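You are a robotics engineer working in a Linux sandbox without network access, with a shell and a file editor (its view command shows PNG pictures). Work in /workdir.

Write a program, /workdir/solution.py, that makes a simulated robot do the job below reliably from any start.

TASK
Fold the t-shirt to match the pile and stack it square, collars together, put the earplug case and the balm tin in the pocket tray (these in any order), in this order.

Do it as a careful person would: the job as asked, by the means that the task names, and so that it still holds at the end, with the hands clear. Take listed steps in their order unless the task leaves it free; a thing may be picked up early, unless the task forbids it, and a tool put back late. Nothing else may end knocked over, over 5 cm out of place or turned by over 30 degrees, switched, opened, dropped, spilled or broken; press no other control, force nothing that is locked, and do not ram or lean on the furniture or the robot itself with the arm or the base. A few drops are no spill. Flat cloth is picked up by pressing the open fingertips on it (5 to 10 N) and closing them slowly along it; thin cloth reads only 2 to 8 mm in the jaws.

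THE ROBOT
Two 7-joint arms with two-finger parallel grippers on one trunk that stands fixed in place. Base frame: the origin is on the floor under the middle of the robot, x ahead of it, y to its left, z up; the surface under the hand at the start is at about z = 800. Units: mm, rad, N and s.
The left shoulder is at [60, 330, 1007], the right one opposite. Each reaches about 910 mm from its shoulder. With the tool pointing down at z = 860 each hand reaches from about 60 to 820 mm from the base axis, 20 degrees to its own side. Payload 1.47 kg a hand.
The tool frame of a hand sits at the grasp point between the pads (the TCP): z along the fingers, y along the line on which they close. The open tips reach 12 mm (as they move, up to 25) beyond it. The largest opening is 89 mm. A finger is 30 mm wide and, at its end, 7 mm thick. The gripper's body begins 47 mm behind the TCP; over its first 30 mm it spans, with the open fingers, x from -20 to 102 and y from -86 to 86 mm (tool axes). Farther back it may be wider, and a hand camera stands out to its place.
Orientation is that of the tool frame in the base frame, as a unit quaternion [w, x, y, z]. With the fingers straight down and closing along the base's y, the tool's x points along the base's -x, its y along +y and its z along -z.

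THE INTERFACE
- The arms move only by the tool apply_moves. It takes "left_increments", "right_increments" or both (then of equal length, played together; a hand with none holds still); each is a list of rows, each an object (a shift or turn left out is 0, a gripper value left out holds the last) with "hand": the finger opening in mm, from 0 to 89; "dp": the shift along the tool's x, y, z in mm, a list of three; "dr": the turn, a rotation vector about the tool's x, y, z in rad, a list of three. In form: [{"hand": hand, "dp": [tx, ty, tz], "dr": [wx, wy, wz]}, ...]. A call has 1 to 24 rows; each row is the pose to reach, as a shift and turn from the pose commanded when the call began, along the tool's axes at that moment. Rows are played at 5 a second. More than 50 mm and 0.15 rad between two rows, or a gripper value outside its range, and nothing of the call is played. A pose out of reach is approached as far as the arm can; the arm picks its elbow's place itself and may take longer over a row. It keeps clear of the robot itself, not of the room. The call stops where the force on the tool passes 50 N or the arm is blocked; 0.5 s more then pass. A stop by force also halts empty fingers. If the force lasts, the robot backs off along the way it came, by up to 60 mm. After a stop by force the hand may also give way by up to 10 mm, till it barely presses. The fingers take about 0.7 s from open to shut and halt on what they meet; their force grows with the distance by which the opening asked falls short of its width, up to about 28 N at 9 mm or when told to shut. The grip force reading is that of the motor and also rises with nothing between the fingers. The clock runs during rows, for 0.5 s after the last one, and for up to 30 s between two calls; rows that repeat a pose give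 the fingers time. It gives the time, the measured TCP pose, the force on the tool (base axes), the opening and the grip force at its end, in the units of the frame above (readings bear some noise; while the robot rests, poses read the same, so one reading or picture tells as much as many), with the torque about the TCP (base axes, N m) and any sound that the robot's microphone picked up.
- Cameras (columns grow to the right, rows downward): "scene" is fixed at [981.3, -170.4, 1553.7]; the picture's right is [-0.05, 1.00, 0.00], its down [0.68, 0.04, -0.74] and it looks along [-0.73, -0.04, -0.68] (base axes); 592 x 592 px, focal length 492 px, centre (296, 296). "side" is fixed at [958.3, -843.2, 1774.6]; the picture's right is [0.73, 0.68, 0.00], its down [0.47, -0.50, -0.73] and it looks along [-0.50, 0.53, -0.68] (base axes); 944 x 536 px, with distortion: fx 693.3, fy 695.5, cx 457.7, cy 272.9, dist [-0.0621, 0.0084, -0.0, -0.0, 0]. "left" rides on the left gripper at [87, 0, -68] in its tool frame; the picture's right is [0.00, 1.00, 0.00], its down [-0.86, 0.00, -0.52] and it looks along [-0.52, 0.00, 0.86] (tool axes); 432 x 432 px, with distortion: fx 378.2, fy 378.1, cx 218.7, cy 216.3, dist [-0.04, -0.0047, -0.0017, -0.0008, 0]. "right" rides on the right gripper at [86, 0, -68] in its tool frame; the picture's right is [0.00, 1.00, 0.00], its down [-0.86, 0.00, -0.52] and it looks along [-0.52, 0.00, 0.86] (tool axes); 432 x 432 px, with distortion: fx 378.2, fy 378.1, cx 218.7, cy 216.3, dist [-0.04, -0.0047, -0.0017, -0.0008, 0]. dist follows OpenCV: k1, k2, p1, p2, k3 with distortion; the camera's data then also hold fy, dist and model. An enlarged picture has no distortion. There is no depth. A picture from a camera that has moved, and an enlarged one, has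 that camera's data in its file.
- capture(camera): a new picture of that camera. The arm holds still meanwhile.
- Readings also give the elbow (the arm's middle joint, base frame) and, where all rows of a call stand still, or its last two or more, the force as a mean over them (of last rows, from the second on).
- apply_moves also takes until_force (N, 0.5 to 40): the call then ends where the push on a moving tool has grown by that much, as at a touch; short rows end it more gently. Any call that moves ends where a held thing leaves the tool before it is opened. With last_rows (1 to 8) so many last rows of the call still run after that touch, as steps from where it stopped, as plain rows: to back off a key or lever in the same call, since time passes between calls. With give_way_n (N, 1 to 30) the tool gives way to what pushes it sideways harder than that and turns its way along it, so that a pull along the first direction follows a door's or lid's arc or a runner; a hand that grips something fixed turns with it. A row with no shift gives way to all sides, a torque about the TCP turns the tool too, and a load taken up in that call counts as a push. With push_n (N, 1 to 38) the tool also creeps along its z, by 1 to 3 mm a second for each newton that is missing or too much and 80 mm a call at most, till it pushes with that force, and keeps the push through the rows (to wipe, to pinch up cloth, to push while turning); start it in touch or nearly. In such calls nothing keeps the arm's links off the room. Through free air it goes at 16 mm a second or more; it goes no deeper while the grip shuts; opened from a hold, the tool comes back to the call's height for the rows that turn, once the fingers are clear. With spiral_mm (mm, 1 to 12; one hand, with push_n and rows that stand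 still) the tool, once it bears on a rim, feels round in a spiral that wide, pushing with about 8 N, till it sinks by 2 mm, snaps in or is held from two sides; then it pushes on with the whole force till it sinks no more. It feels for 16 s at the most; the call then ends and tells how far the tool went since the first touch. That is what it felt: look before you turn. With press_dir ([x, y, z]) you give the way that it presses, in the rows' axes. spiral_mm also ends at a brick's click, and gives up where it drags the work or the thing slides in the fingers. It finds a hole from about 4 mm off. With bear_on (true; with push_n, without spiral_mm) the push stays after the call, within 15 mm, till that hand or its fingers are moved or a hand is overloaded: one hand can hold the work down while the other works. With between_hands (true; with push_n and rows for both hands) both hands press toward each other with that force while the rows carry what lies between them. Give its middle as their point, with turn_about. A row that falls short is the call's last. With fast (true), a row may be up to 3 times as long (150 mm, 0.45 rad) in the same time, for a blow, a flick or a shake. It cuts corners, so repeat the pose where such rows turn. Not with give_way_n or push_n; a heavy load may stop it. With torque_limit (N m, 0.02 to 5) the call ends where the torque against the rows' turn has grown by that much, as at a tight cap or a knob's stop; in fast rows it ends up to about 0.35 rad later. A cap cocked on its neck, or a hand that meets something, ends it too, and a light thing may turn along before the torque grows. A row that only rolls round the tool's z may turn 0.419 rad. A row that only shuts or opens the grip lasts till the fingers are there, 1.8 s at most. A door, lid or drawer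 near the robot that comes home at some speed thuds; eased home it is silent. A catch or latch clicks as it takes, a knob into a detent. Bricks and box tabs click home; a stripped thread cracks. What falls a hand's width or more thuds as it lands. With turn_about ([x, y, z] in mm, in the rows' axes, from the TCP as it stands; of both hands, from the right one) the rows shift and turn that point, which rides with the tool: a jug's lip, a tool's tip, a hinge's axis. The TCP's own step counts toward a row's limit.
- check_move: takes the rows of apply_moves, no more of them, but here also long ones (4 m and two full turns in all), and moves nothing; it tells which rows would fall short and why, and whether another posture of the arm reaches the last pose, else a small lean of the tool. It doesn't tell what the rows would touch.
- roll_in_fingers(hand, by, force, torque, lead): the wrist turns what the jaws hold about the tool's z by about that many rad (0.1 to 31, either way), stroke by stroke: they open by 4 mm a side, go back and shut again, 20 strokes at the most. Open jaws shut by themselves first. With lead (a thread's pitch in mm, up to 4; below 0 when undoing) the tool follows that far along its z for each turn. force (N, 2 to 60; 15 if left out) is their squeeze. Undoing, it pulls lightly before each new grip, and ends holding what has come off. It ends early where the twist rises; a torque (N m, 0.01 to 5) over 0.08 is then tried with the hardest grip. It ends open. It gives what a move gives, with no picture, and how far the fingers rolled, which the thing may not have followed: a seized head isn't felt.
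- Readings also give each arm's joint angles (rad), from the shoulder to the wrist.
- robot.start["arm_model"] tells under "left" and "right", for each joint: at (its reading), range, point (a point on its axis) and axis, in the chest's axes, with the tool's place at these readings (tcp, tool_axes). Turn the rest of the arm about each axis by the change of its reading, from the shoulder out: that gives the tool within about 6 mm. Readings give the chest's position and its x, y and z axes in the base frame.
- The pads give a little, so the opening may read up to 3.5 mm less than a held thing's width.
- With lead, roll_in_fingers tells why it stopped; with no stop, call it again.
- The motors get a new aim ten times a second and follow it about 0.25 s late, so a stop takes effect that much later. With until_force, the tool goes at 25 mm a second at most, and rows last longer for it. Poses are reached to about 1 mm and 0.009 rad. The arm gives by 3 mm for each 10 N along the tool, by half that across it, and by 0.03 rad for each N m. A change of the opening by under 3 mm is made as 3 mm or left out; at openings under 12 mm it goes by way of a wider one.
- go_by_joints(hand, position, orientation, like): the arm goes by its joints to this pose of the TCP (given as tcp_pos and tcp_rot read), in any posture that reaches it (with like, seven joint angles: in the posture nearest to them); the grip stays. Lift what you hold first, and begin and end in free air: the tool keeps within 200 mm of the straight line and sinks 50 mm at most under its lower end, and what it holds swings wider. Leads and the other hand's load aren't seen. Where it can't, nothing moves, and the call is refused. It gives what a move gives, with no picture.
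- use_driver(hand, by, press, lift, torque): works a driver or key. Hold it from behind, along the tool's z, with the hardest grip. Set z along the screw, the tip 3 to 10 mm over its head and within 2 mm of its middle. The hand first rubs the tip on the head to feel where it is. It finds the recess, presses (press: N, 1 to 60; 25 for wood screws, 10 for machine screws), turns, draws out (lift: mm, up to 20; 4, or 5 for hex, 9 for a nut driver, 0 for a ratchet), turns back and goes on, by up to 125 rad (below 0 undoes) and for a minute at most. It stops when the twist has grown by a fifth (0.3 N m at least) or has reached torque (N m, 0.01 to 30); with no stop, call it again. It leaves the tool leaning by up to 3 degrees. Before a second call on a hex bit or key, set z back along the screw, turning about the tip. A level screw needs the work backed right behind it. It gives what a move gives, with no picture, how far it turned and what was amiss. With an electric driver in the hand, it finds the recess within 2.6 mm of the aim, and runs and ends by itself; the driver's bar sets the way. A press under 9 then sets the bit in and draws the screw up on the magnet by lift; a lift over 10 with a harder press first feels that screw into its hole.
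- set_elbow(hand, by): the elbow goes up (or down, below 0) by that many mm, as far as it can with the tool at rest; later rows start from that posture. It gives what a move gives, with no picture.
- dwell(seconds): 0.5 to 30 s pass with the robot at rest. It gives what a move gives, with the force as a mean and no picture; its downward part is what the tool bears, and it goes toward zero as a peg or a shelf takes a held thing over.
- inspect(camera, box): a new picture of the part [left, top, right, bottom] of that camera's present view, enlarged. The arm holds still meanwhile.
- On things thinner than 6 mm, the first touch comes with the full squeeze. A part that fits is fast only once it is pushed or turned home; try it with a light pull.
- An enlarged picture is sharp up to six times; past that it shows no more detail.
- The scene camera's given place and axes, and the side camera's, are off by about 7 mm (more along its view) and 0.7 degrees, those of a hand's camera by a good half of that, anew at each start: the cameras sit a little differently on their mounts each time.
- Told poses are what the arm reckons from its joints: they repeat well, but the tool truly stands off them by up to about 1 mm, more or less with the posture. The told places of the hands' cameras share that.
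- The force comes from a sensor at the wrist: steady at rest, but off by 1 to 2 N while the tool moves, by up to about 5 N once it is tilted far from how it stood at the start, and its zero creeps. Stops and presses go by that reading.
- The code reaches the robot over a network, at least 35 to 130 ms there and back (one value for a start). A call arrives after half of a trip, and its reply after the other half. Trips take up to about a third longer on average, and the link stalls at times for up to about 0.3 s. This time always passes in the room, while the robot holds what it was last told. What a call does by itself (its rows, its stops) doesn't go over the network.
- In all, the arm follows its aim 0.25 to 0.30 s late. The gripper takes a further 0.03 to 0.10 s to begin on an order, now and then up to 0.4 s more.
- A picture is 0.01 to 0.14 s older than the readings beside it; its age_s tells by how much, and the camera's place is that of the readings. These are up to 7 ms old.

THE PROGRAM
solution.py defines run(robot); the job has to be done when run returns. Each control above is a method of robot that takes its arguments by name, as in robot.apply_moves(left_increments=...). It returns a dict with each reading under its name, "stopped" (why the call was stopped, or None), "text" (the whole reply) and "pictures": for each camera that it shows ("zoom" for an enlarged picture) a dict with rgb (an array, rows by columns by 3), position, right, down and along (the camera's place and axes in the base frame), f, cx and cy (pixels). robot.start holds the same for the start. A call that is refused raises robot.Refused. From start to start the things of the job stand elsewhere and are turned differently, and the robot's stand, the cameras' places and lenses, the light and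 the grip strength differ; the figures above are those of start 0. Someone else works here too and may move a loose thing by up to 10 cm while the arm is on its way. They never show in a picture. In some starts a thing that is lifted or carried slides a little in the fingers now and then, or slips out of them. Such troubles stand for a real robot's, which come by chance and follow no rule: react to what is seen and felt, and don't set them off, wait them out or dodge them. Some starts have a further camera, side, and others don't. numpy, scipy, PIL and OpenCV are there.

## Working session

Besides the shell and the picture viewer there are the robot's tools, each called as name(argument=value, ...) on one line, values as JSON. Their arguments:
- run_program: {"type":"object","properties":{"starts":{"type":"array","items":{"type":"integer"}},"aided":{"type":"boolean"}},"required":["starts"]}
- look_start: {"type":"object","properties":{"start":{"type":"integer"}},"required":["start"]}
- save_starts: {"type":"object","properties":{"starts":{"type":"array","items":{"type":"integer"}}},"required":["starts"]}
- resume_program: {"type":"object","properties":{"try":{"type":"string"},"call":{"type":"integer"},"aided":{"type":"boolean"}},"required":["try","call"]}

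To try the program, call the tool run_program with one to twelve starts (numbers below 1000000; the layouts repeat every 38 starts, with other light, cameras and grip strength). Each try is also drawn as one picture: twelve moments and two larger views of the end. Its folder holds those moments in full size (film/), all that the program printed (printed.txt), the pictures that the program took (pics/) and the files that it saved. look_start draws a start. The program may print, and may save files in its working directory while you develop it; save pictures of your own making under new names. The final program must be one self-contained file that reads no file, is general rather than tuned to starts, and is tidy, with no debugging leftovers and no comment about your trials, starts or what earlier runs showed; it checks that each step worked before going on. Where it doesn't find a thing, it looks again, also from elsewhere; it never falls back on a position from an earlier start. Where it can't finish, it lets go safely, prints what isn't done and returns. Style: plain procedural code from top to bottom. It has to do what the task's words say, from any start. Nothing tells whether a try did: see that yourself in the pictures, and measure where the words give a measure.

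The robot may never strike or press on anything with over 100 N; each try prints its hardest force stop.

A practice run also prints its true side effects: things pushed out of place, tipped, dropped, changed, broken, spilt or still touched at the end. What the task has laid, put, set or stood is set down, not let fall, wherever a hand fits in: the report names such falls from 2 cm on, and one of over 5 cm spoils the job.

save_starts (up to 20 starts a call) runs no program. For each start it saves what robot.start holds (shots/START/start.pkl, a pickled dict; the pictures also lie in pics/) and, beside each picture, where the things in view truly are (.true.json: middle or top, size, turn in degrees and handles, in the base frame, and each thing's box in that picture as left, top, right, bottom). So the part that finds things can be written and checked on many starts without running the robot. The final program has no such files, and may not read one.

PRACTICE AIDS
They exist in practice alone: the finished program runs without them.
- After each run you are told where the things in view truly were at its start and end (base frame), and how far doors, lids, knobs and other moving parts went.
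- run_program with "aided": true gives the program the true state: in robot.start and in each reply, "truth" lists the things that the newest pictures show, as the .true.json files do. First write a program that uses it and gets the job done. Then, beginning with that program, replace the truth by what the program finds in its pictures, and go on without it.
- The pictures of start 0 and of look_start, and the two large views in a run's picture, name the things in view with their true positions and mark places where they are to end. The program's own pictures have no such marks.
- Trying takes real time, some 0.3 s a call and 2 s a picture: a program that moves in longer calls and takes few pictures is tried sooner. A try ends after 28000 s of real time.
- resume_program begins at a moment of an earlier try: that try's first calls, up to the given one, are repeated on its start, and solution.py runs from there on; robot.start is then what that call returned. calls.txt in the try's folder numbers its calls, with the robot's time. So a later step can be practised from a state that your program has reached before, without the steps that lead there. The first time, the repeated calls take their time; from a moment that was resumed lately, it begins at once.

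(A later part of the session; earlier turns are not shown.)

```bash
cd /workdir; cat my/dev.py; cat my/e4.py
```

```text
import os, pickle, time
np.set_printoptions(precision=0, suppress=True, linewidth=200)
DRILL = {0:(737,-40),1:(737,-90),2:(687,-40),3:(787,10),4:(787,-40),5:(787,10),6:(737,-140),7:(787,-90),8:(837,-190),9:(837,-40),10:(737,-190),11:(787,-190),12:(687,-40),13:(837,-190),14:(737,10),15:(837,-40),16:(787,-40),17:(737,-90),18:(787,-190),19:(787,-190),20:(737,-90),21:(737,-40),22:(837,-190),23:(687,-40),24:(787,-140),25:(787,-140),26:(787,-40),27:(687,10),28:(787,-140),29:(737,-140),30:(837,-90),31:(687,-40),32:(737,-140),33:(787,-40),34:(737,-140),35:(787,-40),36:(787,-140),37:(787,-190)}
D = {'n': 0, 't0': time.time(), 'calls': 0}
def start_no(): return int(os.getcwd().split('start')[-1])
def log(*a):
    with open('log.txt', 'a') as f: print('[%.0f %.1f]' % (time.time() - D['t0'], S['now']['time'] if 'now' in S else 0), *a, file=f)
def trace(r):
    extra = [l.strip()[:160] for l in r['text'].split('\n') if 'reach' in l or 'sound' in l or 'short' in l]
    log('   ', *['%s%s F%s g%.1f' % (h[0], np.array(r[h + '_tcp_pos']), np.array(r[h + '_force']), r[h + '_finger_gap']) for h in HANDS], r['stopped'] or '', *extra)
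def keep(r, key, name):
    cam = {k: (np.asarray(v, float) if k in ('position', 'right', 'down', 'along') else v) for k, v in r['pictures'][key].items()}
    D['n'] += 1; D['truth'] = r.get('truth')
    d = dict(cam, truth=r.get('truth'), readings={k: v for k, v in S['now'].items() if k not in ('pictures', 'arm_model')})
    pickle.dump(d, open('p%02d_%s_%s.pkl' % (D['n'], D.get('tag', ''), name), 'wb'))
    return cam
def photo(camera): return keep(S['robot'].capture(camera=camera), camera, camera)
def zoom(camera, box): return keep(S['robot'].inspect(camera=camera, box=[int(b) for b in box]), 'zoom', 'z' + camera)
def truth(name='blue crew t-shirt'):
    for t in D.get('truth') or []:
        if t['name'] == name: return t
def shirt(cam=None):
    if cam: photo(cam)
    for c in ('scene', 'left', 'right'):
        if truth() is None: photo(c)
    t = truth(); log('truth', {k: t[k] for k in ('centre', 'own_corners', 'neck', 'lies_open', 'top_z')}); return t
def stage(tag): D['tag'] = tag; log('=====', tag)
def begin(robot):
    S['robot'] = robot; note(robot.start, True); load_arms(robot.start); D['truth'] = robot.start.get('truth')

WIDTH, LENGTH = 477.0, 650.0
def T(u, v): return S['origin'] + [u, v]
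def park_left(): move(left=([380, 300, 1120], tool(-30, 15), 89))
def trail(motion, deg): return spin(at(way(motion + 90), 0), deg)

def air_grab(idx):
    R = tool(-80, 75); z = R[:, 2]
    g = np.array(shirt('left')['own_corners'][idx]) + [0, 0, 15] + 5 * z
    carry(left=(g - 90 * z, R, 89))
    g = np.array(shirt('left')['own_corners'][idx]) + [0, 0, 15] + 3 * z
    play({'left': route(30, left=(g, R))['left'] + closing((g, R), 89)})
    if gap('left') < 1: raise Trouble('air grab missed')

def get_cuffs(P):
    stage('heap')
    c = np.array(shirt('scene')['centre'])
    swing_to('left', [400, 330, 1150], tool(-80, 100))
    swing_to('right', [480, -500, 1100], tool(30, 10))
    look_down(c[:2], 450, 30)
    g = at(c, 890)
    carry(right=(at(c, 1010), tool(90), 60))
    play({'right': route(right=(g, tool(90)))['right'] + closing((g, tool(90)), 60)})
    M = np.array([430, max(T(0, -250)[1], -380)])
    carry(right=[(at(c, 1050), None), (at(M, 1350), tool(28))])
    stage('air')
    air_grab(3)
    stage('layB')
    a, b, A0, A1, yaw = {1: ((220, -520), (220, -40), (170, -150), (150, 210), -15), 2: ((420, -450), (50, -140), (280, -90), (0, 130), 35),
                         3: ((30, -480), (390, -170), (0, -150), (250, 100), -20)}[P['B']]
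    a, b, A0, A1 = T(*a), T(*b), T(*A0), T(*A1); d = heading(b - a)
    l = S['left'][0]
    carry(left=[(l + [0, 110, 150], None), (at(A0, 1230), tool(-80, 70)), (at((A0 + A1) / 2, 1130), tool(-80, 60)), (at(A1, 1080), tool(-80, 50))],
          right=[(None, None), (at(a, 1225), tool(yaw)), (at((a + b) / 2, 1010), tool(yaw)), (at(b, 880), tool(yaw))])
    let_go('right', opening=70, back=90)
    cam = look_down(a + 60 * way(d) + [-50, 0], 430)
    p = np.array(shirt()['own_corners'][2][:2])
    rgb, cloth = plan_view([cam], TABLE + 4)
    pts = GRID[cloth == 1]; pts = pts[(np.linalg.norm(pts - p, axis=1) < 120) & (pts[:, 1] > T(0, -535)[1])]
    if len(pts): log('B truth', p, 'vision', pts[np.argmin(pts @ way(d))])
    inward = heading(pts[np.linalg.norm(pts - p, axis=1) < 60].mean(0) - p) if len(pts) and (np.linalg.norm(pts - p, axis=1) < 60).any() else d
    yaw = pinch(60, right=(p + 14 * way(inward), TABLE + 3, inward))['right']
    return 1 if abs(wrap(yaw - inward)) < 90 else -1

def lay_by_cuffs(side):
    stage('spread')
    th = 6; e, n = way(th), way(th + 90); half = 330
    for u in range(480, 380, -10):
        end = T(u, -235); p = at(end - half * n, 885)
        if stretch('right', p, lean('right', p, tool(90 * side))) <= REACH + 1 and np.linalg.norm(p - shoulder('right')) < 860: break
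    def pair(s, z, half, pl, pr):
        c = end + s * e
        return (at(c + half * n, z), tool(th - 90, pl)), (at(c - half * n, z), tool(th + 90 * side, pr * side))
    def go(*w, **kw):
        w = [pair(*x) for x in w]; return dict(left=[x[0] for x in w], right=[x[1] for x in w])
    s0 = max(-550, 170 - end[0])
    r = S['right'][0]; l, rr = pair(s0 + 120, 1330, 280, 50, 40)
    carry(left=[(None, None), l], right=[(r + [0, 0, 120], None), rr])
    reply = play(route(5, **go((s0 + 120, 1330, 360, 50, 40))), until_force=3)
    half = np.linalg.norm(S['left'][0] - S['right'][0]) / 2 - 6
    log('half', half, 'end u', u); photo('scene')
    stage('lay1')
    carry(**go((s0, 1310, half, 50, 40), (-310, 1090, half, 55, 30), (-120, 930, half, 60, 15), (0, 880, half, 60, 5)))
    let_go('left', 'right')
    move(left=[(S['left'][0] + [-60, 60, 30], None), ([380, 300, 1120], tool(-30, 15), 89)], right=[(S['right'][0] + [-30, 0, 80], None), (at(T(250, -350), 1250), tool(20, 30), 89)])
    return end, th

def measure_flat(chord, th):
    S['expect'] = ('flat', chord, th)
    cams = [look_down(T(330, -270), 640, 0), look_down(T(60, -270), 640, 0)]
    shirt()
    rgb, cloth = plan_view(cams, TABLE + 3)
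    o = chord - 280 * way(th)
    L = edge(cloth, o, th + 90, (-120, 130), 120, 330); R = edge(cloth, o, th - 90, (-130, 120), 120, 330)
    th = (L[1] + R[1]) / 2; n = way(th + 90); width = (L[0] - R[0]) @ n
    H = edge(cloth, o, th + 180, (-190, 190), 60, 330)
    mid = (meet(L, H) + meet(R, H)) / 2
    log('flat', L, R, H, 'width %.0f th %.1f hem u %.0f to chord %.0f' % (width, th, mid[0] - T(0, 0)[0], (chord - mid) @ way(th)))
    if abs(width - WIDTH) > 40 or abs(wrap(L[1] - R[1] - 180)) > 10: raise Trouble('not flat')
    if mid[0] - T(0, 0)[0] < 15: mid = mid + ((chord - mid) @ way(th) - 470) * way(th)
    return mid, th, width

def cross_fold(hem, th, width, P):
    stage('lay2')
    c = hem + 288 * way(th); half = width / 2 - 24
    yaws = pinch(P['open'], left=(c + half * way(th + 90), TABLE + 3, th + 90), right=(c - half * way(th + 90), TABLE + 3, th + 90))
    far = np.clip((T(0, 0)[0] - 207) / 150, 0, 1)
    th2, end = (10, T(55 - 25 * far, -265)) if P['arr'] == 1 else (45 - 10 * far, T(125 - 25 * far, -342 + 15 * far))
    def pair(c, t, z, tilt=0):
        return {h: (at(c + s * half * way(t + 90), z), trail(t + 180, tilt) @ tool(yaws[h] + t - th)) for h, s in (('left', 1), ('right', -1))}
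    e = way(th2)
    w = [pair(c, th, 1000), pair(c + [0, 0], (th + th2) / 2, 1210), pair(end + 375 * e, th2, 1205)]
    carry(**{h: [x[h] for x in w] for h in HANDS}); photo('scene')
    w = [pair(end + 350 * e, th2, 1160), pair(end + 200 * e, th2, 1010, 15), pair(end + 60 * e, th2, 885, 35), pair(end, th2, 842, 40)]
    carry(**{h: [x[h] for x in w] for h in HANDS})
    let_go('left', 'right')
    move(left=[(S['left'][0] + [0, 0, 80], None), ([380, 300, 1120], tool(-30, 15), 89)], right=[(S['right'][0] + [0, 0, 80], None), (at(T(150, -300), 1250), tool(0, 30), 89)])
    return end, th2

def neck_points(cloth, spine, th):
    out = []
    for lo, hi in ((45, 125), (-125, -45)):
        across = np.arange(lo, hi, 2.0); d = rim(cloth, spine, th, across, 250, 460)
        if np.isnan(d).all(): raise Trouble('no neck')
        k = d > np.nanmax(d) - 3; out.append((across[k].mean(), np.nanmax(d)))
    return np.array(out)

def measure_folded(spine, th):
    S['expect'] = ('cross', spine, th)
    c = spine + 190 * way(th)
    cams = [look_down(c + [-130, 0], 640, 0), look_down(c + [100, 0], 640, 0)]
    shirt()
    rgb, cloth = plan_view(cams, TABLE + 6)
    E = edge(cloth, c, th + 180, (-170, 170), 100, 270); th = wrap(E[1] - 180); n = way(th + 90)
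    spine = E[0] + ((spine - E[0]) @ n) * n
    N = neck_points(cloth, spine, th)
    sides = [np.nanmedian(rim(cloth, spine + 30 * way(th), th + s, np.arange(-15, 15, 2.0), 100, 320)) for s in (90, -90)]
    log('folded', E, 'neck', N.tolist(), 'sides', sides)
    off = N[:, 0].mean() if abs(N[0, 0] - N[1, 0] - 160) < 25 else np.nan_to_num((sides[0] - sides[1]) / 2)
    return spine + off * n, th, N[:, 1].mean()

def side_fold(spine, th, chest, P):
    stage('jp')
    s1, s2 = 25, float(np.clip(min(LENGTH - chest - 12, chest - 36 - 20), 240, 300))
    o = spine + 143 * way(th + 90)
    S_ = {'left': s1, 'right': s2} if P['arr'] == 1 else {'left': s2, 'right': s1}
    yaws = pinch(P['open'], **{h: (o + S_[h] * way(th), TABLE + 6, th) for h in HANDS})
    far = np.clip((T(0, 0)[0] - 207) / 150, 0, 1)
    th3, end = (-15, T(60 - 10 * far, -70 + 55 * far)) if P['arr'] == 1 else (P['th3'], T(30, -370))
    def pair(o, t, z, tilt=0):
        return {h: (at(o + S_[h] * way(t), z), trail(t + 90, tilt * (0.3 if h == 'right' and P['arr'] == 1 else 1)) @ tool(yaws[h] + t - th)) for h in HANDS}
    r = way(th3 - 90)
    w = [pair(o - 100 * way(th + 90), th, 980), pair(o - 150 * way(th + 90), (th + th3) / 2, 1200), pair(end + 110 * r, th3, 1305)]
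    carry(**{h: [x[h] for x in w] for h in HANDS}); photo('scene')
    w = [pair(end + 125 * r, th3, 1265), pair(end + 189 * r, th3, 1185), pair(end + (286 + P['over']) * r, th3, 1090)]
    carry(25, **{h: [x[h] for x in w] for h in HANDS}); photo('scene')
    w = [pair(end + 190 * r, th3, 1010, 10), pair(end + 60 * r, th3, 890, 30), pair(end + 5 * r, th3, 846, 35)]
    carry(35, **{h: [x[h] for x in w] for h in HANDS})
    let_go('left', 'right')
    move(left=[(S['left'][0] + [0, 0, 80], None), ([380, 300, 1120], tool(-30, 15), 89)], right=[(S['right'][0] + [-30, -40, 80], None), (at(T(150, -300), 1200), tool(0, 30), 89)])
    return end + 143 * r + 180 * way(th3), th3

def measure_packet(c, th, z, height=520):
    cams = [look_down(c + [-60, 0], height)]
    rgb, cloth = plan_view(cams, z)
    L = edge(cloth, c, th + 90, (-120, 130), 60, 260); R = edge(cloth, c, th - 90, (-130, 120), 60, 260); H = edge(cloth, c, th + 180, (-110, 110), 80, 280)
    th = wrap((wrap(L[1] - 90 - th) + wrap(R[1] + 90 - th) + wrap(H[1] - 180 - th)) / 3 + th)
    spine = (meet(L, H) + meet(R, H)) / 2; width = (L[0] - R[0]) @ way(th + 90)
    N = neck_points(cloth, spine, th)
    log('packet', L, R, H, 'width %.0f' % width, 'neck', N.tolist())
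    return spine, th, width, N[:, 1].mean()

def stack(c, th, P):
    stage('drag')
    S['expect'] = ('pile', T(251, -685), 0)
    pile, pth, pw, pl = measure_packet(T(251, -685), 0, TABLE + 36)
    S['expect'] = ('packet', c, th)
    spine, th, w, l = measure_packet(c, th, TABLE + 10); shirt()
    s = 165
    a = spine + s * way(th) + (w / 2 - 18) * way(th - 90); b = pile + s * way(pth) + (w / 2 - 18) * way(pth - 90)
    if P['grip'] == 1: yaw = pinch(70, right=(a + 4 * way(th - 90), TABLE + 10, th))['right']
    else: yaw = pinch(50, right=(a, TABLE + 14, th + 90))['right']
    z = TABLE + P['lift'] + 24; side = way(th - 90)
    m = a + 120 * way((th - 90 + heading(b - a)) / 2); y1 = yaw + (pth - th) / 2; y2 = yaw + pth - th
    carry(30, right=[(at(m, z), tool(y1)), (at((m + b) / 2, z), tool(y2))]); photo('scene')
    carry(30, right=[(at(b + 50 * way(pth + 90), z), tool(y2)), (at(b, TABLE + 40 + 40), tool(y2))])
    let_go('right')
    move(right=(S['right'][0] + [0, 0, 100], None))
    look_down(pile + 120 * way(pth), 520); shirt(); photo('scene')
    move(right=(at(pile + [0, 330], 1000), tool(-80, 80))); photo('right')

VAR = {40: dict(B=1, open=60, arr=1, over=0, grip=1, lift=70), 50: dict(B=2, open=45, arr=2, th3=60, over=0, grip=2, lift=70),
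       38: dict(B=3, open=60, arr=1, over=15, grip=2, lift=110), 59: dict(B=1, open=45, arr=2, th3=80, over=15, grip=1, lift=110),
       39: dict(B=2, open=60, arr=1, over=0, grip=1, lift=110), 42: dict(B=3, open=45, arr=1, over=0, grip=2, lift=70),
       52: dict(B=2, open=60, arr=2, th3=60, over=0, grip=1, lift=70), 46: dict(B=1, open=60, arr=1, over=15, grip=2, lift=70),
       62: dict(B=2, open=45, arr=1, over=15, grip=1, lift=70), 47: dict(B=1, open=60, arr=2, th3=80, over=0, grip=2, lift=110)}
def run(robot):
    begin(robot); k = start_no(); P = VAR[k]; log(k, P)
    S['origin'] = np.array(DRILL[k % 38]) - [480., 0]
    try:
        side = get_cuffs(P)
        chord, th = lay_by_cuffs(side)
        hem, th, width = measure_flat(chord, th)
        spine, th = cross_fold(hem, th, width, P)
        spine, th, chest = measure_folded(spine, th)
        c, th = side_fold(spine, th, chest, P)
        stack(c, th, P)
    except (Trouble, robot.Refused) as e:
        log('TROUBLE', e); photo('scene'); photo('left'); photo('right')
    except Exception:
        import traceback; log(traceback.format_exc())
    raise SystemExit
```

```bash
cd /workdir; for f in e5 e6 t4 t5 fit fit2 mock pv mm; do echo "#### $f"; cat my/$f.py; done
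```

```text
#### e5

def T(u, v): return S['origin'] + [u, v]
def slabs(c):
    look_down(c, 520)
    t = sorted([(x['centre'][2], x['centre'][:2], x['yaw']) for x in D['truth'] if 'folded' in x['name']]); log('SLABS', t)
    return np.array(t[-1][1]), t[-1][2] + 90
def run(robot):
    begin(robot); k = start_no(); V = k // 38; S['origin'] = np.array(DRILL[k % 38]) - [480., 0]
    try:
        move(left=([380, 300, 1120], tool(-30, 15), 89))
        swing_to('right', [480, -500, 1100], tool(0, 10))
        c, th = slabs(T(251, -685))
        if V == 1:
            for N, d in ((3, 180), (10, 0), (25, 180)):
                R = tool(-90); p = fingers_on(c, 842, R, 89)
                carry(right=[(p + [0, 0, 60], R, 89), (p, R)]); log('press', N)
                play({'right': [(p, R, None)] * 8}, push_n=N); note(S['now'], True); p = S['right'][0]
                play(route(8, right=(p + at(40 * way(d), 0), R)), push_n=N); note(S['now'], True)
                move(right=(S['right'][0] + [0, 0, 60], None)); c, th = slabs(c)
        if V == 2:
            for depth in (2, 12):
                corner = c - 175 * way(th) - 137 * way(th + 90); R = tool(th + 45); p = at(corner + depth * way(th + 45), 828)
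                carry(right=[(p + [0, 0, 90], R, 85), (p, R)]); log('clamp', depth)
                play({'right': [(p + [0, 0, .6 * (-1) ** i], R, g) for i, g in enumerate([70, 60, 50, 40, 30, 20, 10, 0, 0, 0])]}); photo('right')
                move(10, right=(p + at(30 * way(th - 135), 0), R)); move(right=[(None, None, 85)] * 3 + [(S['right'][0] + [0, 0, 90], None)]); c, th = slabs(c)
        if V == 3:
            for slant, turn in ((-15, 0), (-28, 0), (0, -15)):
                R = tool(th); a = c - 205 * way(th); p = at(a, 818)
                carry(right=[(p + [0, 0, 90], R, 89), (p, R)]); log('push', slant, turn)
                carry(20, right=[(at(a + 15 * way(th), 818), R), (at(a + 15 * way(th) + 50 * way(th + slant), 818), tool(th + turn))])
                log('tcp', S['right'][0]); move(right=[(S['right'][0] - at(15 * way(th), 0), None), (S['right'][0] + [-15, 0, 90], None)]); c, th = slabs(c)
            move(right=(at(c - 330 * way(th), 900), tool(th - 20, 50))); photo('right')
    except (Trouble, robot.Refused) as e: log('TROUBLE', e)
    except Exception:
        import traceback; log(traceback.format_exc())
    raise SystemExit
#### e6

def run(robot):
    begin(robot); k = start_no(); rng = np.random.default_rng(k); out = []
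    def rec(kind, r):
        out.append((kind, r['left_joint angles'], r['right_joint angles'], r['left_tcp_pos'], r['left_tcp_rot'], r['right_tcp_pos'], r['right_tcp_rot'], r['left_finger_gap'], r['right_finger_gap'], r['text'], r['left_elbow'], r['right_elbow']))
        pickle.dump(out, open('probe.pkl', 'wb'))
    t0 = time.time()
    try:
        move(left=([380, 300, 1120], tool(-30, 15), 10))
        while time.time() - t0 < 480:
            try:
                swing_to('left', [400, 200, 1080], tool(-60, 15)); rec('swing', S['now'])
                pr = np.array([rng.uniform(380, 680), rng.uniform(-520, -50), rng.uniform(930, 1200)])
                if pr[1] < -450: pr[2] = max(pr[2], 1020)
                Rr = tool(rng.choice([-90, 0, 90, 90]), rng.uniform(0, 30))
                swing_to('right', pr, Rr); rec('swing', S['now'])
                if rng.random() < 0.5:
                    note(robot.set_elbow(hand='right', by=-float(rng.uniform(20, 120))), True); rec('elbow', S['now'])
                rec('hand', move(right=(None, None, float(rng.choice([0, 50])))))
                for j in range(4):
                    pl = np.array([rng.uniform(200, 400), rng.uniform(-480, -150), rng.uniform(880, 1100)])
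                    Rl = spin([0, 1, 0], -rng.uniform(-10, 30)) @ tool(rng.uniform(-100, -50), rng.uniform(0, 55))
                    home = S['left']
                    path = route(left=(pl, Rl, float(rng.choice([0, 50]))))['left'][:24]
                    rec('go', play({'left': path})); note(S['now'], True)
                    rec('back', move(left=(S['left'][0] + [30, 130, 0], None))); note(S['now'], True)
                rec('back', move(left=([400, 100, 1080], tool(-60, 15))))
            except robot.Refused as e: log('refused', e)
        r = robot.check_move(left_increments=[{'dp': [0, 0, -50]}, {'dp': [900, 0, -50]}]); log(r.keys(), r['text'], {k: v for k, v in r.items() if k not in ('text', 'pictures')})
    except Exception:
        import traceback; log(traceback.format_exc())
    raise SystemExit
#### t4
import pickle,glob
exec(open('/workdir/my/core.py').read()); exec(open('/workdir/my/dev.py').read())
np.set_printoptions(precision=1,suppress=True,linewidth=200)
def emblem(rgb, cloth, near, radius=130):
    r, g, b = np.moveaxis(rgb.astype(np.float32), -1, 0)
    inside = (cv2.erode((cloth == 1).astype(np.uint8), np.ones((9, 9), np.uint8)) > 0) & (np.linalg.norm(GRID - near, axis=-1) < radius)
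    ground = np.median(r[inside])
    printed = inside & (r > 1.6 * ground + 20)
    peak = printed & (b < 0.72 * r)
    words = printed & (b > 0.85 * r)
    if peak.sum() < 25 or words.sum() < 100: return None
    p, w = GRID[peak].mean(0), GRID[words]
    axis = np.linalg.eigh(np.cov(w.T))[1][:, 0]
    axis *= np.sign(axis @ (p - w.mean(0)))
    return p, w.mean(0), heading(axis), peak.sum(), words.sum()
for r in sorted(glob.glob('/workdir/runs/011_*')):
    for pat,z in (('*_lay2_right',806),('*drag_right',838)):
        fs=sorted(glob.glob(f'{r}/{pat}.pkl'))
        if not fs: continue
        cams=[pickle.load(open(f,'rb')) for f in (fs[:2] if z==806 else fs[:1])]
        rgb,cloth=plan_view(cams,z)
        if z==806:
            t=[t for t in cams[-1]['truth'] if t['name'].startswith('blue crew')]
            if not t: continue
            t=t[0]; e=emblem(rgb,cloth,np.array(t['centre'][:2]),200)
            if e: print(r[-7:],'shirt',e,'neck rel', (np.array(t['neck'][:2])-e[0])@np.array([way(e[2]),way(e[2]+90)]).T,'words rel',(e[1]-e[0])@np.array([way(e[2]),way(e[2]+90)]).T)
        else:
            t=sorted([(x['centre'][2],x['centre'][:2],x['yaw']+90) for x in cams[0]['truth'] if 'folded' in x['name']])
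            e=emblem(rgb,cloth,np.array(t[-1][1]))
            th=t[-1][2]; M=np.array([way(th),way(th+90)]).T
            if e: print(r[-7:],'   pile',t,'peak',(e[0]-t[-1][1])@M,'words',(e[1]-t[-1][1])@M,'dth %.1f'%(e[2]-th),e[3:])
            c=np.array(t[-1][1]); L=edge(cloth,c,th+90,(-120,130),60,260); R=edge(cloth,c,th-90,(-130,120),60,260); H=edge(cloth,c,th+180,(-110,110),80,280)
            print('           edges L %.0f %.1f R %.0f %.1f H %.0f %.1f'%((L[0]-c)@way(th+90),L[1]-90-th,(R[0]-c)@way(th+90),R[1]+90-th,(H[0]-c)@way(th),H[1]-180-th),'lower',(np.array(t[0][1])-c)@M,t[0][2]-th,'cam',(cams[0]['position'][:2]-c)@M)
#### t5
import pickle,glob
exec(open('/workdir/my/core.py').read()); exec(open('/workdir/my/dev.py').read())
np.set_printoptions(precision=0,suppress=True,linewidth=200)
ims=[]
for r in sorted(glob.glob('/workdir/runs/011_*')):
    fs=sorted(glob.glob(f'{r}/*air_left.pkl'))
    if len(fs)<2: continue
    c=pickle.load(open(fs[1],'rb')); t=[t for t in c['truth'] if t['name'].startswith('blue crew')][0]
    im=c['rgb'].copy()
    for i,p in enumerate(t['own_corners']):
        x,y=project(c,p); cv2.circle(im,(int(x),int(y)),4,(255,255,0),-1); cv2.putText(im,str(i),(int(x)+5,int(y)),0,.5,(255,255,0))
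    ims.append(im)
    # heap
    c=pickle.load(open(glob.glob(f'{r}/*heap_right.pkl')[0],'rb')); t=[t for t in c['truth'] if t['name'].startswith('blue crew')][0]
    P=sorted([(x['centre'][2],x['centre'][:2],x['yaw']+90) for x in c['truth'] if 'folded' in x['name']])
    for z in (850,):
        rgb,cloth=plan_view([c],z); m=(cloth==1)&(np.linalg.norm(GRID-t['centre'][:2],axis=-1)<170)
        if P:
            d=(GRID-P[-1][1])@np.array([way(P[-1][2]),way(P[-1][2]+90)]).T; m&=~((abs(d[...,0])<200)&(abs(d[...,1])<150))
        print(r[-7:],len(P),GRID[m].mean(0)-t['centre'][:2],m.sum()*4,t['top_z'])
from PIL import Image
Image.fromarray(np.vstack([np.hstack(ims[:4]),np.hstack(ims[4:8])])).resize((1296,648)).save('my/m1.png')
#### fit
import pickle,numpy as np,re
exec(open('/workdir/my/core.py').read())
np.set_printoptions(precision=0,suppress=True,linewidth=200)
st=pickle.load(open('/workdir/shots/8/start.pkl','rb')); load_arms(st)
def frames(h,q):
    p,R,P,A=forward(h,q)
    F=P[4]+A[4]*((P[3]-P[4])@A[4]); J=P[6]-97*R[:,2]
    return dict(B=P[0]-[0,0,260],S=P[0],U=P[2],E=P[3],F=F,W=P[4],J=J,G=P[6],T=p,a2=A[1],a4=A[3],a6=A[5],x=R[:,0],y=R[:,1],z=R[:,2])
NAMES=['base','sh','upper','elbow','fore1','fore2','wrist','j7','hand']
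def caps(f,x):
    r=x[:9]; s1,s2,e1,e2,w1,w2,fo,uo=x[9:17]
    mid=f['F']+0.45*(f['W']-f['F'])
    return np.array([[f['B'],f['S']],[f['S']-s1*f['a2'],f['S']+s2*f['a2']],[f['S']+uo*f['a2'],f['U']],[f['E']-e1*f['a4'],f['E']+e2*f['a4']],[f['F'],mid],[mid,f['W']+fo*f['a6']],[f['W']-w1*f['a6'],f['W']+w2*f['a6']],[f['J'],f['G']],[f['G'],f['T']-70*f['z']]]),r
t=np.linspace(0,1,9)[:,None,None]
def clear(fl,fr,x):
    a,r=caps(fl,x); b,_=caps(fr,x)
    pa=(a[:,0]*(1-t)+a[:,1]*t)  # 9,n,3
    d=b[:,1]-b[:,0]; w=pa[:,:,None]-b[:,0]; s=np.clip((w*d).sum(-1)/((d*d).sum(-1)+1e-9),0,1)
    D=np.linalg.norm(w-s[...,None]*d,axis=-1).min(0)-r[:,None]-r[None]
    return D
if __name__=='__main__':
    data=[]
    for k in (8,46,13):
        for r in pickle.load(open(f'/workdir/runs/013_start{k}/probe.pkl','rb')):
            if 'limit' in r[9]: continue
            data.append(('meet the other' in r[9],frames('left',np.array(r[1])),frames('right',np.array(r[2])),r))
    x0=np.array([75,70,65,65,60,55,60,60,70,40,40,40,40,20,20,0,0.])
    data=[d for d in data if clear(d[1],d[2],x0).min()<90 or d[0]]
    def loss(x):
        L=0
        for b,fl,fr,_ in data:
            c=clear(fl,fr,x).min()
            L+= np.log1p((max(c-12,0)/10)**2+(min(c,0)/10)**2) if b else np.log1p((min(c-5,0)/10)**2)
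        return L+1e-3*((x-x0)**2).sum()
    from scipy.optimize import minimize
    res=minimize(loss,x0,method='Powell',options=dict(maxfev=2500,xtol=1,ftol=1e-3)); x=res.x; print(x,res.fun,len(data))
    rows=[]
    for b,fl,fr,r in data:
        D=clear(fl,fr,x); i,j=np.unravel_index(D.argmin(),D.shape); rows.append((D.min(),b,NAMES[i],NAMES[j]))
    print(' | '.join('%.0f%s %s-%s'%(c,'*' if b else '',i,j) for c,b,i,j in sorted(rows) if b or c<15))
#### fit2
exec(open('/workdir/my/fit.py').read().split("if __name__")[0])
np.set_printoptions(precision=2,suppress=True,linewidth=200)
def follow(h,q,a,b,W=np.ones(7),k=0,rest=np.zeros(7),n=None):
    n=n or rows_needed(a,b,45,0.135)*2; q=q.copy()
    for i in range(n):
        p,R=between(a,b,(i+1)/n)
        for it in range(2):
            pq,Rq,P,A=forward(h,q)
            e=np.r_[(p-pq)/1000,Rotation.from_matrix(R@Rq.T).as_rotvec()]; J=np.r_[np.cross(A,pq-P).T/1000,A.T]
            Ji=(W[:,None]*J.T)@np.linalg.inv(J@(W[:,None]*J.T)+1e-5*np.eye(6)); q+=Ji@e
            if it==0: q+=(np.eye(7)-Ji@J)@(k*(rest-q))
    return q
segs=[]
for k in (8,46,13):
    o=pickle.load(open(f'/workdir/runs/013_start{k}/probe.pkl','rb'))
    for a,b in zip(o,o[1:]):
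        if b[0] in('go','back') and 'meet' not in b[9] and 'stopped' not in b[9] and 'reach' not in b[9]:
            qa,qb=np.array(a[1]),np.array(b[1]); segs.append((qa,qb,forward('left',qa)[:2],forward('left',qb)[:2]))
segs=segs[:70]; print(len(segs))
def ev(**kw):
    e=[np.linalg.norm(forward('left',follow('left',qa,a,b,**kw))[2][3]-forward('left',qb)[2][3]) for qa,qb,a,b in segs]; return np.percentile(e,[50,75,90,100])
print('plain',ev())
mid=S['arm']['left']['limits'].mean(1)
for k in (0.01,0.03): print('mid',k,ev(k=k,rest=mid))
st0=np.array(st['left_joint angles'])
for k in (0.01,0.03): print('start',k,ev(k=k,rest=st0))
print('W',ev(W=np.array([.5,.5,.7,.7,1,1,1])),ev(W=np.array([1,1,1,1,.5,.5,.5])))
#### mock
import warnings; warnings.simplefilter('ignore')
import sys, os, pickle, numpy as np, cv2, shutil
from scipy.spatial.transform import Rotation
src=open(sys.argv[1]).read()
def one(k):
    G={}; d=f'/tmp/mock/m_start{k}'; shutil.rmtree(d,ignore_errors=True); os.makedirs(d); os.chdir(d); exec(src,G)
    st=pickle.load(open(f'/workdir/shots/{k%38}/start.pkl','rb')); S=G['S']; way=G['way']
    o=np.array(G['DRILL'][k%38])-[480.,0]
    class R:
        class Refused(Exception): pass
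        def __init__(s):
            s.start=st; s.t=0; s.pose={}; s.gap={'left':89,'right':89}; s.q={}; s.worst={}
            for h in ('left','right'):
                q=st[h+'_tcp_rot']; s.pose[h]=(np.array(st[h+'_tcp_pos']),Rotation.from_quat([*q[1:],q[0]]).as_matrix())
        def reply(s,stop=None):
            r={'time':s.t,'stopped':stop,'text':''}
            for h,(p,Rm) in s.pose.items():
                q=Rotation.from_matrix(Rm).as_quat(); low=(p+Rm[:,2]*G['tip'](s.gap[h]))[2]-15*abs(Rm[2,0])
                r.update({h+'_tcp_pos':p.tolist(),h+'_tcp_rot':[q[3],*q[:3]],h+'_force':[0,0,max(0,806-low)*3],h+'_finger_gap':max(s.gap[h],4),h+'_grip_force':0})
            return r
        def warn(s,key,v,msg):
            key=(G['D'].get('tag'),key)
            if key not in s.worst or v>s.worst[key][0]: s.worst[key]=(v,msg)
        def check(s):
            pts={}
            for h,(p,Rm) in s.pose.items():
                x=G['stretch'](h,p,Rm)
                if x>640: s.warn('reach '+h,x,'%.0f at %s'%(x,p.round()))
                w=45+s.gap[h]/2; loc=[[a,b,c] for a in (-20,20) for b in (-w,0,w) for c in (-47,-77,-110)]+[[a,b,c] for a in (50,102) for b in (-25,25) for c in (-55,-85,-115)]+[[a,b,c] for a in (-45,45) for b in (-45,45) for c in (-160,-210,-260)]+[[0,0,0],[0,0,20]]
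                P=p+np.array(loc)@Rm.T
                u=P[:,0]-o[0]; v=P[:,1]-o[1]; rad=np.where(u<480,4,35)
                dd=np.hypot(np.hypot(v,P[:,2]-1007)-rad,np.maximum(430-u,0)); dd=np.minimum(dd,np.sqrt(np.maximum(545-u,0)**2+np.maximum(abs(v)-38,0)**2+np.maximum(P[:,2]-1000,0)**2))
                if dd.min()<45: s.warn('drill '+h,-dd.min(),'%.0f at %s'%(dd.min(),p.round()))
                if P[:-2,2].min()<815: s.warn('table '+h,-P[:-2,2].min(),'%.0f at %s'%(P[:-2,2].min(),p.round()))
        def apply_moves(s,**kw):
            base=dict(s.pose); n=0; stop=None
            for i in range(max(len(v) for k,v in kw.items() if k.endswith('increments'))):
                for h in ('left','right'):
                    if h+'_increments' not in kw: continue
                    rows=kw[h+'_increments']; assert len(rows)<=24; r=rows[i]; p0,R0=base[h]
                    p=p0+R0@r['dp']; Rm=R0@Rotation.from_rotvec(r['dr']).as_matrix()
                    assert np.linalg.norm(p-s.pose[h][0])<=50 and G['angle_between'](Rm,s.pose[h][1])<=0.15
                    s.pose[h]=(p,Rm); s.gap[h]=r.get('hand',s.gap[h]); assert 0<=s.gap[h]<=89
                s.t+=0.2; s.check()
                if 'until_force' in kw and np.linalg.norm(s.pose['left'][0]-s.pose['right'][0])>650: stop='touch'; break
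            s.t+=0.6; return s.reply(stop)
        def go_by_joints(s,hand,position,orientation,like=None):
            s.pose[hand]=(np.array(position),Rotation.from_quat([*orientation[1:],orientation[0]]).as_matrix()); s.t+=3; s.check(); return s.reply()
        def dwell(s,seconds): s.t+=seconds; return s.reply()
        def capture(s,camera):
            cam=dict(st['pictures'][camera]); T={'name':'blue crew t-shirt','centre':[o[0]+200,o[1]-450,845],'neck':[0,0,0],'lies_open':0,'top_z':0}
            m=s.pose['right'][0]; T['own_corners']=[(m+[0,70,-400]).tolist()]*4
            if G['D'].get('tag')=='layB': T['own_corners']=[[m[0]+50,m[1],802]]*4
            if camera in s.pose:
                p,Rm=s.pose[camera]; cam.update(position=p+Rm@[87,0,-68],right=Rm@[0,1,0],down=Rm@[-.857,0,-.515],along=Rm@[-.515,0,.857])
                im=np.zeros((432,432,3),np.uint8); im[:]=(170,140,110)
                if 'expect' in S:
                    kind,c,th=S['expect']; z=803
                    if kind=='flat': half=[(-470,238),(-70,238),(0,340)]
                    elif kind=='cross': half=[(0,238),(110,238),(50,270),(180,345),(285,203),(362,80),(342,40)]
                    else: half=[(-180,143),(146,143),(182,80),(162,40)]; z=836 if kind=='pile' else 810
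                    pts=[c+a*way(th)+b*way(th+90) for a,b in half+[(a,-b) for a,b in half[::-1]]]
                    cv2.fillPoly(im,[np.rint(G['project'](cam,[[*q,z] for q in pts])).astype(np.int32)],(50,70,120))
                cam['rgb']=im
            return {'pictures':{camera:cam},'truth':[T],'stopped':None,'text':''}
    r=R()
    try: G['run'](r)
    except SystemExit: pass
    L=open('log.txt').read()
    print(k,G['DRILL'][k%38],'t=%.0f'%r.t,*[f'\n   {a} {b[1]}' for a,b in r.worst.items()], L[L.index('Traceback'):] if 'Traceback' in L else '', L[L.index('TROUBLE'):][:100] if 'TROUBLE' in L else '')
for k in sys.argv[2:]: one(int(k))
#### pv
# pv.py out cols scale  run:glob[,glob] ...   plan view mosaics in table frame
import sys,glob,pickle,os
exec(open('/workdir/my/core.py').read()); exec(open('/workdir/my/dev.py').read())
from PIL import Image
out,cols,sc=sys.argv[1],int(sys.argv[2]),float(sys.argv[3]); u0,u1,v0,v1,z=map(float,sys.argv[4].split(',')); ims=[]
for a in sys.argv[5:]:
    run,pats=a.split(':'); fs=[f for p in pats.split(',') for f in sorted(glob.glob(f'/workdir/runs/{run}/{p}.pkl'))]
    o=np.array(DRILL[int(run.split('start')[1])%38])-[480.,0]; res=2/sc
    X,Y=np.meshgrid(np.arange(u1,u0,-res)+o[0],np.arange(v1,v0,-res)+o[1],indexing='ij'); G=np.dstack([X,Y])
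    im=np.zeros(X.shape+(3,),np.uint8); best=np.full(X.shape,np.inf)
    for f in fs:
        c=pickle.load(open(f,'rb')); uv=project(c,np.dstack([G,np.full_like(X,z)])).astype(np.float32)
        off=np.linalg.norm(G-c['position'][:2],axis=-1)+1000*(cv2.remap(unhidden(c),uv,None,cv2.INTER_NEAREST)==0); use=off<best
        im[use]=cv2.remap(c['rgb'],uv,None,cv2.INTER_CUBIC)[use]; best[use]=off[use]
    im=np.clip(255*(im/max(np.percentile(im,97),1))**0.85,0,255).astype(np.uint8)
    for u in range(0,int(u1),100):
        for v in range(int(np.ceil(v0/100))*100,int(v1),100): cv2.circle(im,(int((v1-v)/res),int((u1-u)/res)),1,(255,0,0),-1)
    cv2.putText(im,run.replace('_start',' ')+' '+pats[:18],(3,13),0,0.45,(255,255,0),1); ims.append(im)
while len(ims)%cols: ims.append(ims[0]*0)
Image.fromarray(np.vstack([np.hstack(ims[i:i+cols]) for i in range(0,len(ims),cols)])).save(out)
#### mm
import sys, numpy as np, cv2, pickle, os
from PIL import Image
out=sys.argv[1]; cols=int(sys.argv[2]); H=int(sys.argv[3]); ims=[]
for f in sys.argv[4:]:
    im=pickle.load(open(f,'rb'))['rgb'] if f.endswith('pkl') else np.array(Image.open(f).convert('RGB'))
    s=H/im.shape[0]
    im=cv2.resize(im,None,fx=s,fy=s,interpolation=cv2.INTER_AREA if s<1 else cv2.INTER_CUBIC).copy()
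    cv2.putText(im,os.path.basename(f)[:-4],(3,14),0,0.5,(255,255,0),1); ims.append(im)
rows=[np.hstack(ims[i:i+cols]) for i in range(0,len(ims),cols)]
W=max(r.shape[1] for r in rows)
Image.fromarray(np.vstack([np.pad(r,((0,0),(0,W-r.shape[1]),(0,0))) for r in rows])).save(out)
```

View /workdir/start0/pics/000_scene.png

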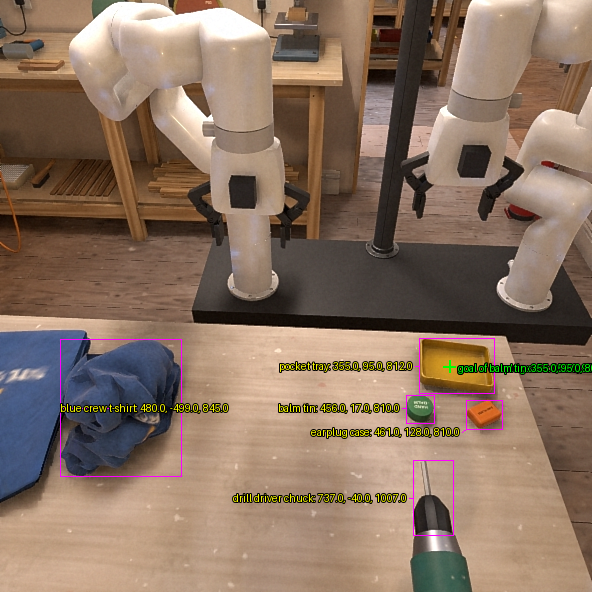

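View /workdir/start0/pics/000_side.png

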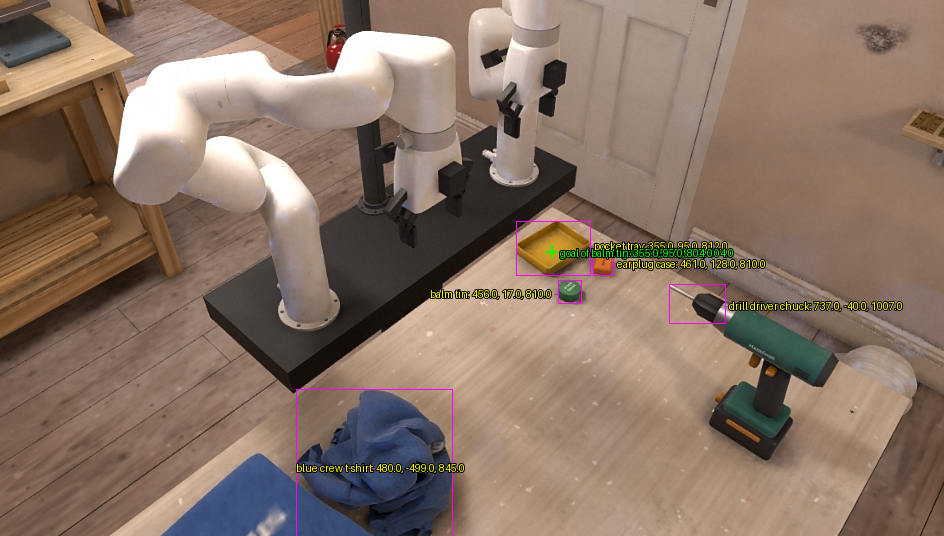

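```bash
cd /workdir; ls runs | tail -30 | tr '\n' ' '; ls runs/011_start46; python3 my/pv.py my/m1.png 4 0.9 -80,700,-650,200,803 011_start46:*lay1_right 011_start40:*lay1_right 011_start39:*lay1_right 011_start59:*lay1_right 011_start46:*lay2_right 011_start40:*lay2_right 011_start39:*lay2_right 011_start59:*lay2_right
```

```text
007_start21 007_start33 008_start0 008_start12 008_start14 008_start17 008_start2 008_start21 008_start27 008_start31 008_start4 008_start8 009_start12 010_start12 011_start38 011_start39 011_start40 011_start42 011_start46 011_start47 011_start50 011_start52 011_start59 011_start62 012_start118 012_start42 012_start80 013_start13 013_start46 013_start8 calls.txt
film
film.png
log.txt
p01_heap_scene.pkl
p02_heap_right.pkl
p03_air_left.pkl
p04_air_left.pkl
p05_layB_right.pkl
p06_spread_scene.pkl
p07_lay1_right.pkl
p08_lay1_right.pkl
p09_lay2_scene.pkl
p10_lay2_right.pkl
p11_lay2_right.pkl
p12_jp_scene.pkl
p13_jp_scene.pkl
p14_drag_right.pkl
p15_drag_right.pkl
p16_drag_scene.pkl
p17_drag_right.pkl
p18_drag_scene.pkl
p19_drag_right.pkl
pics
printed.txt
solution.py
```

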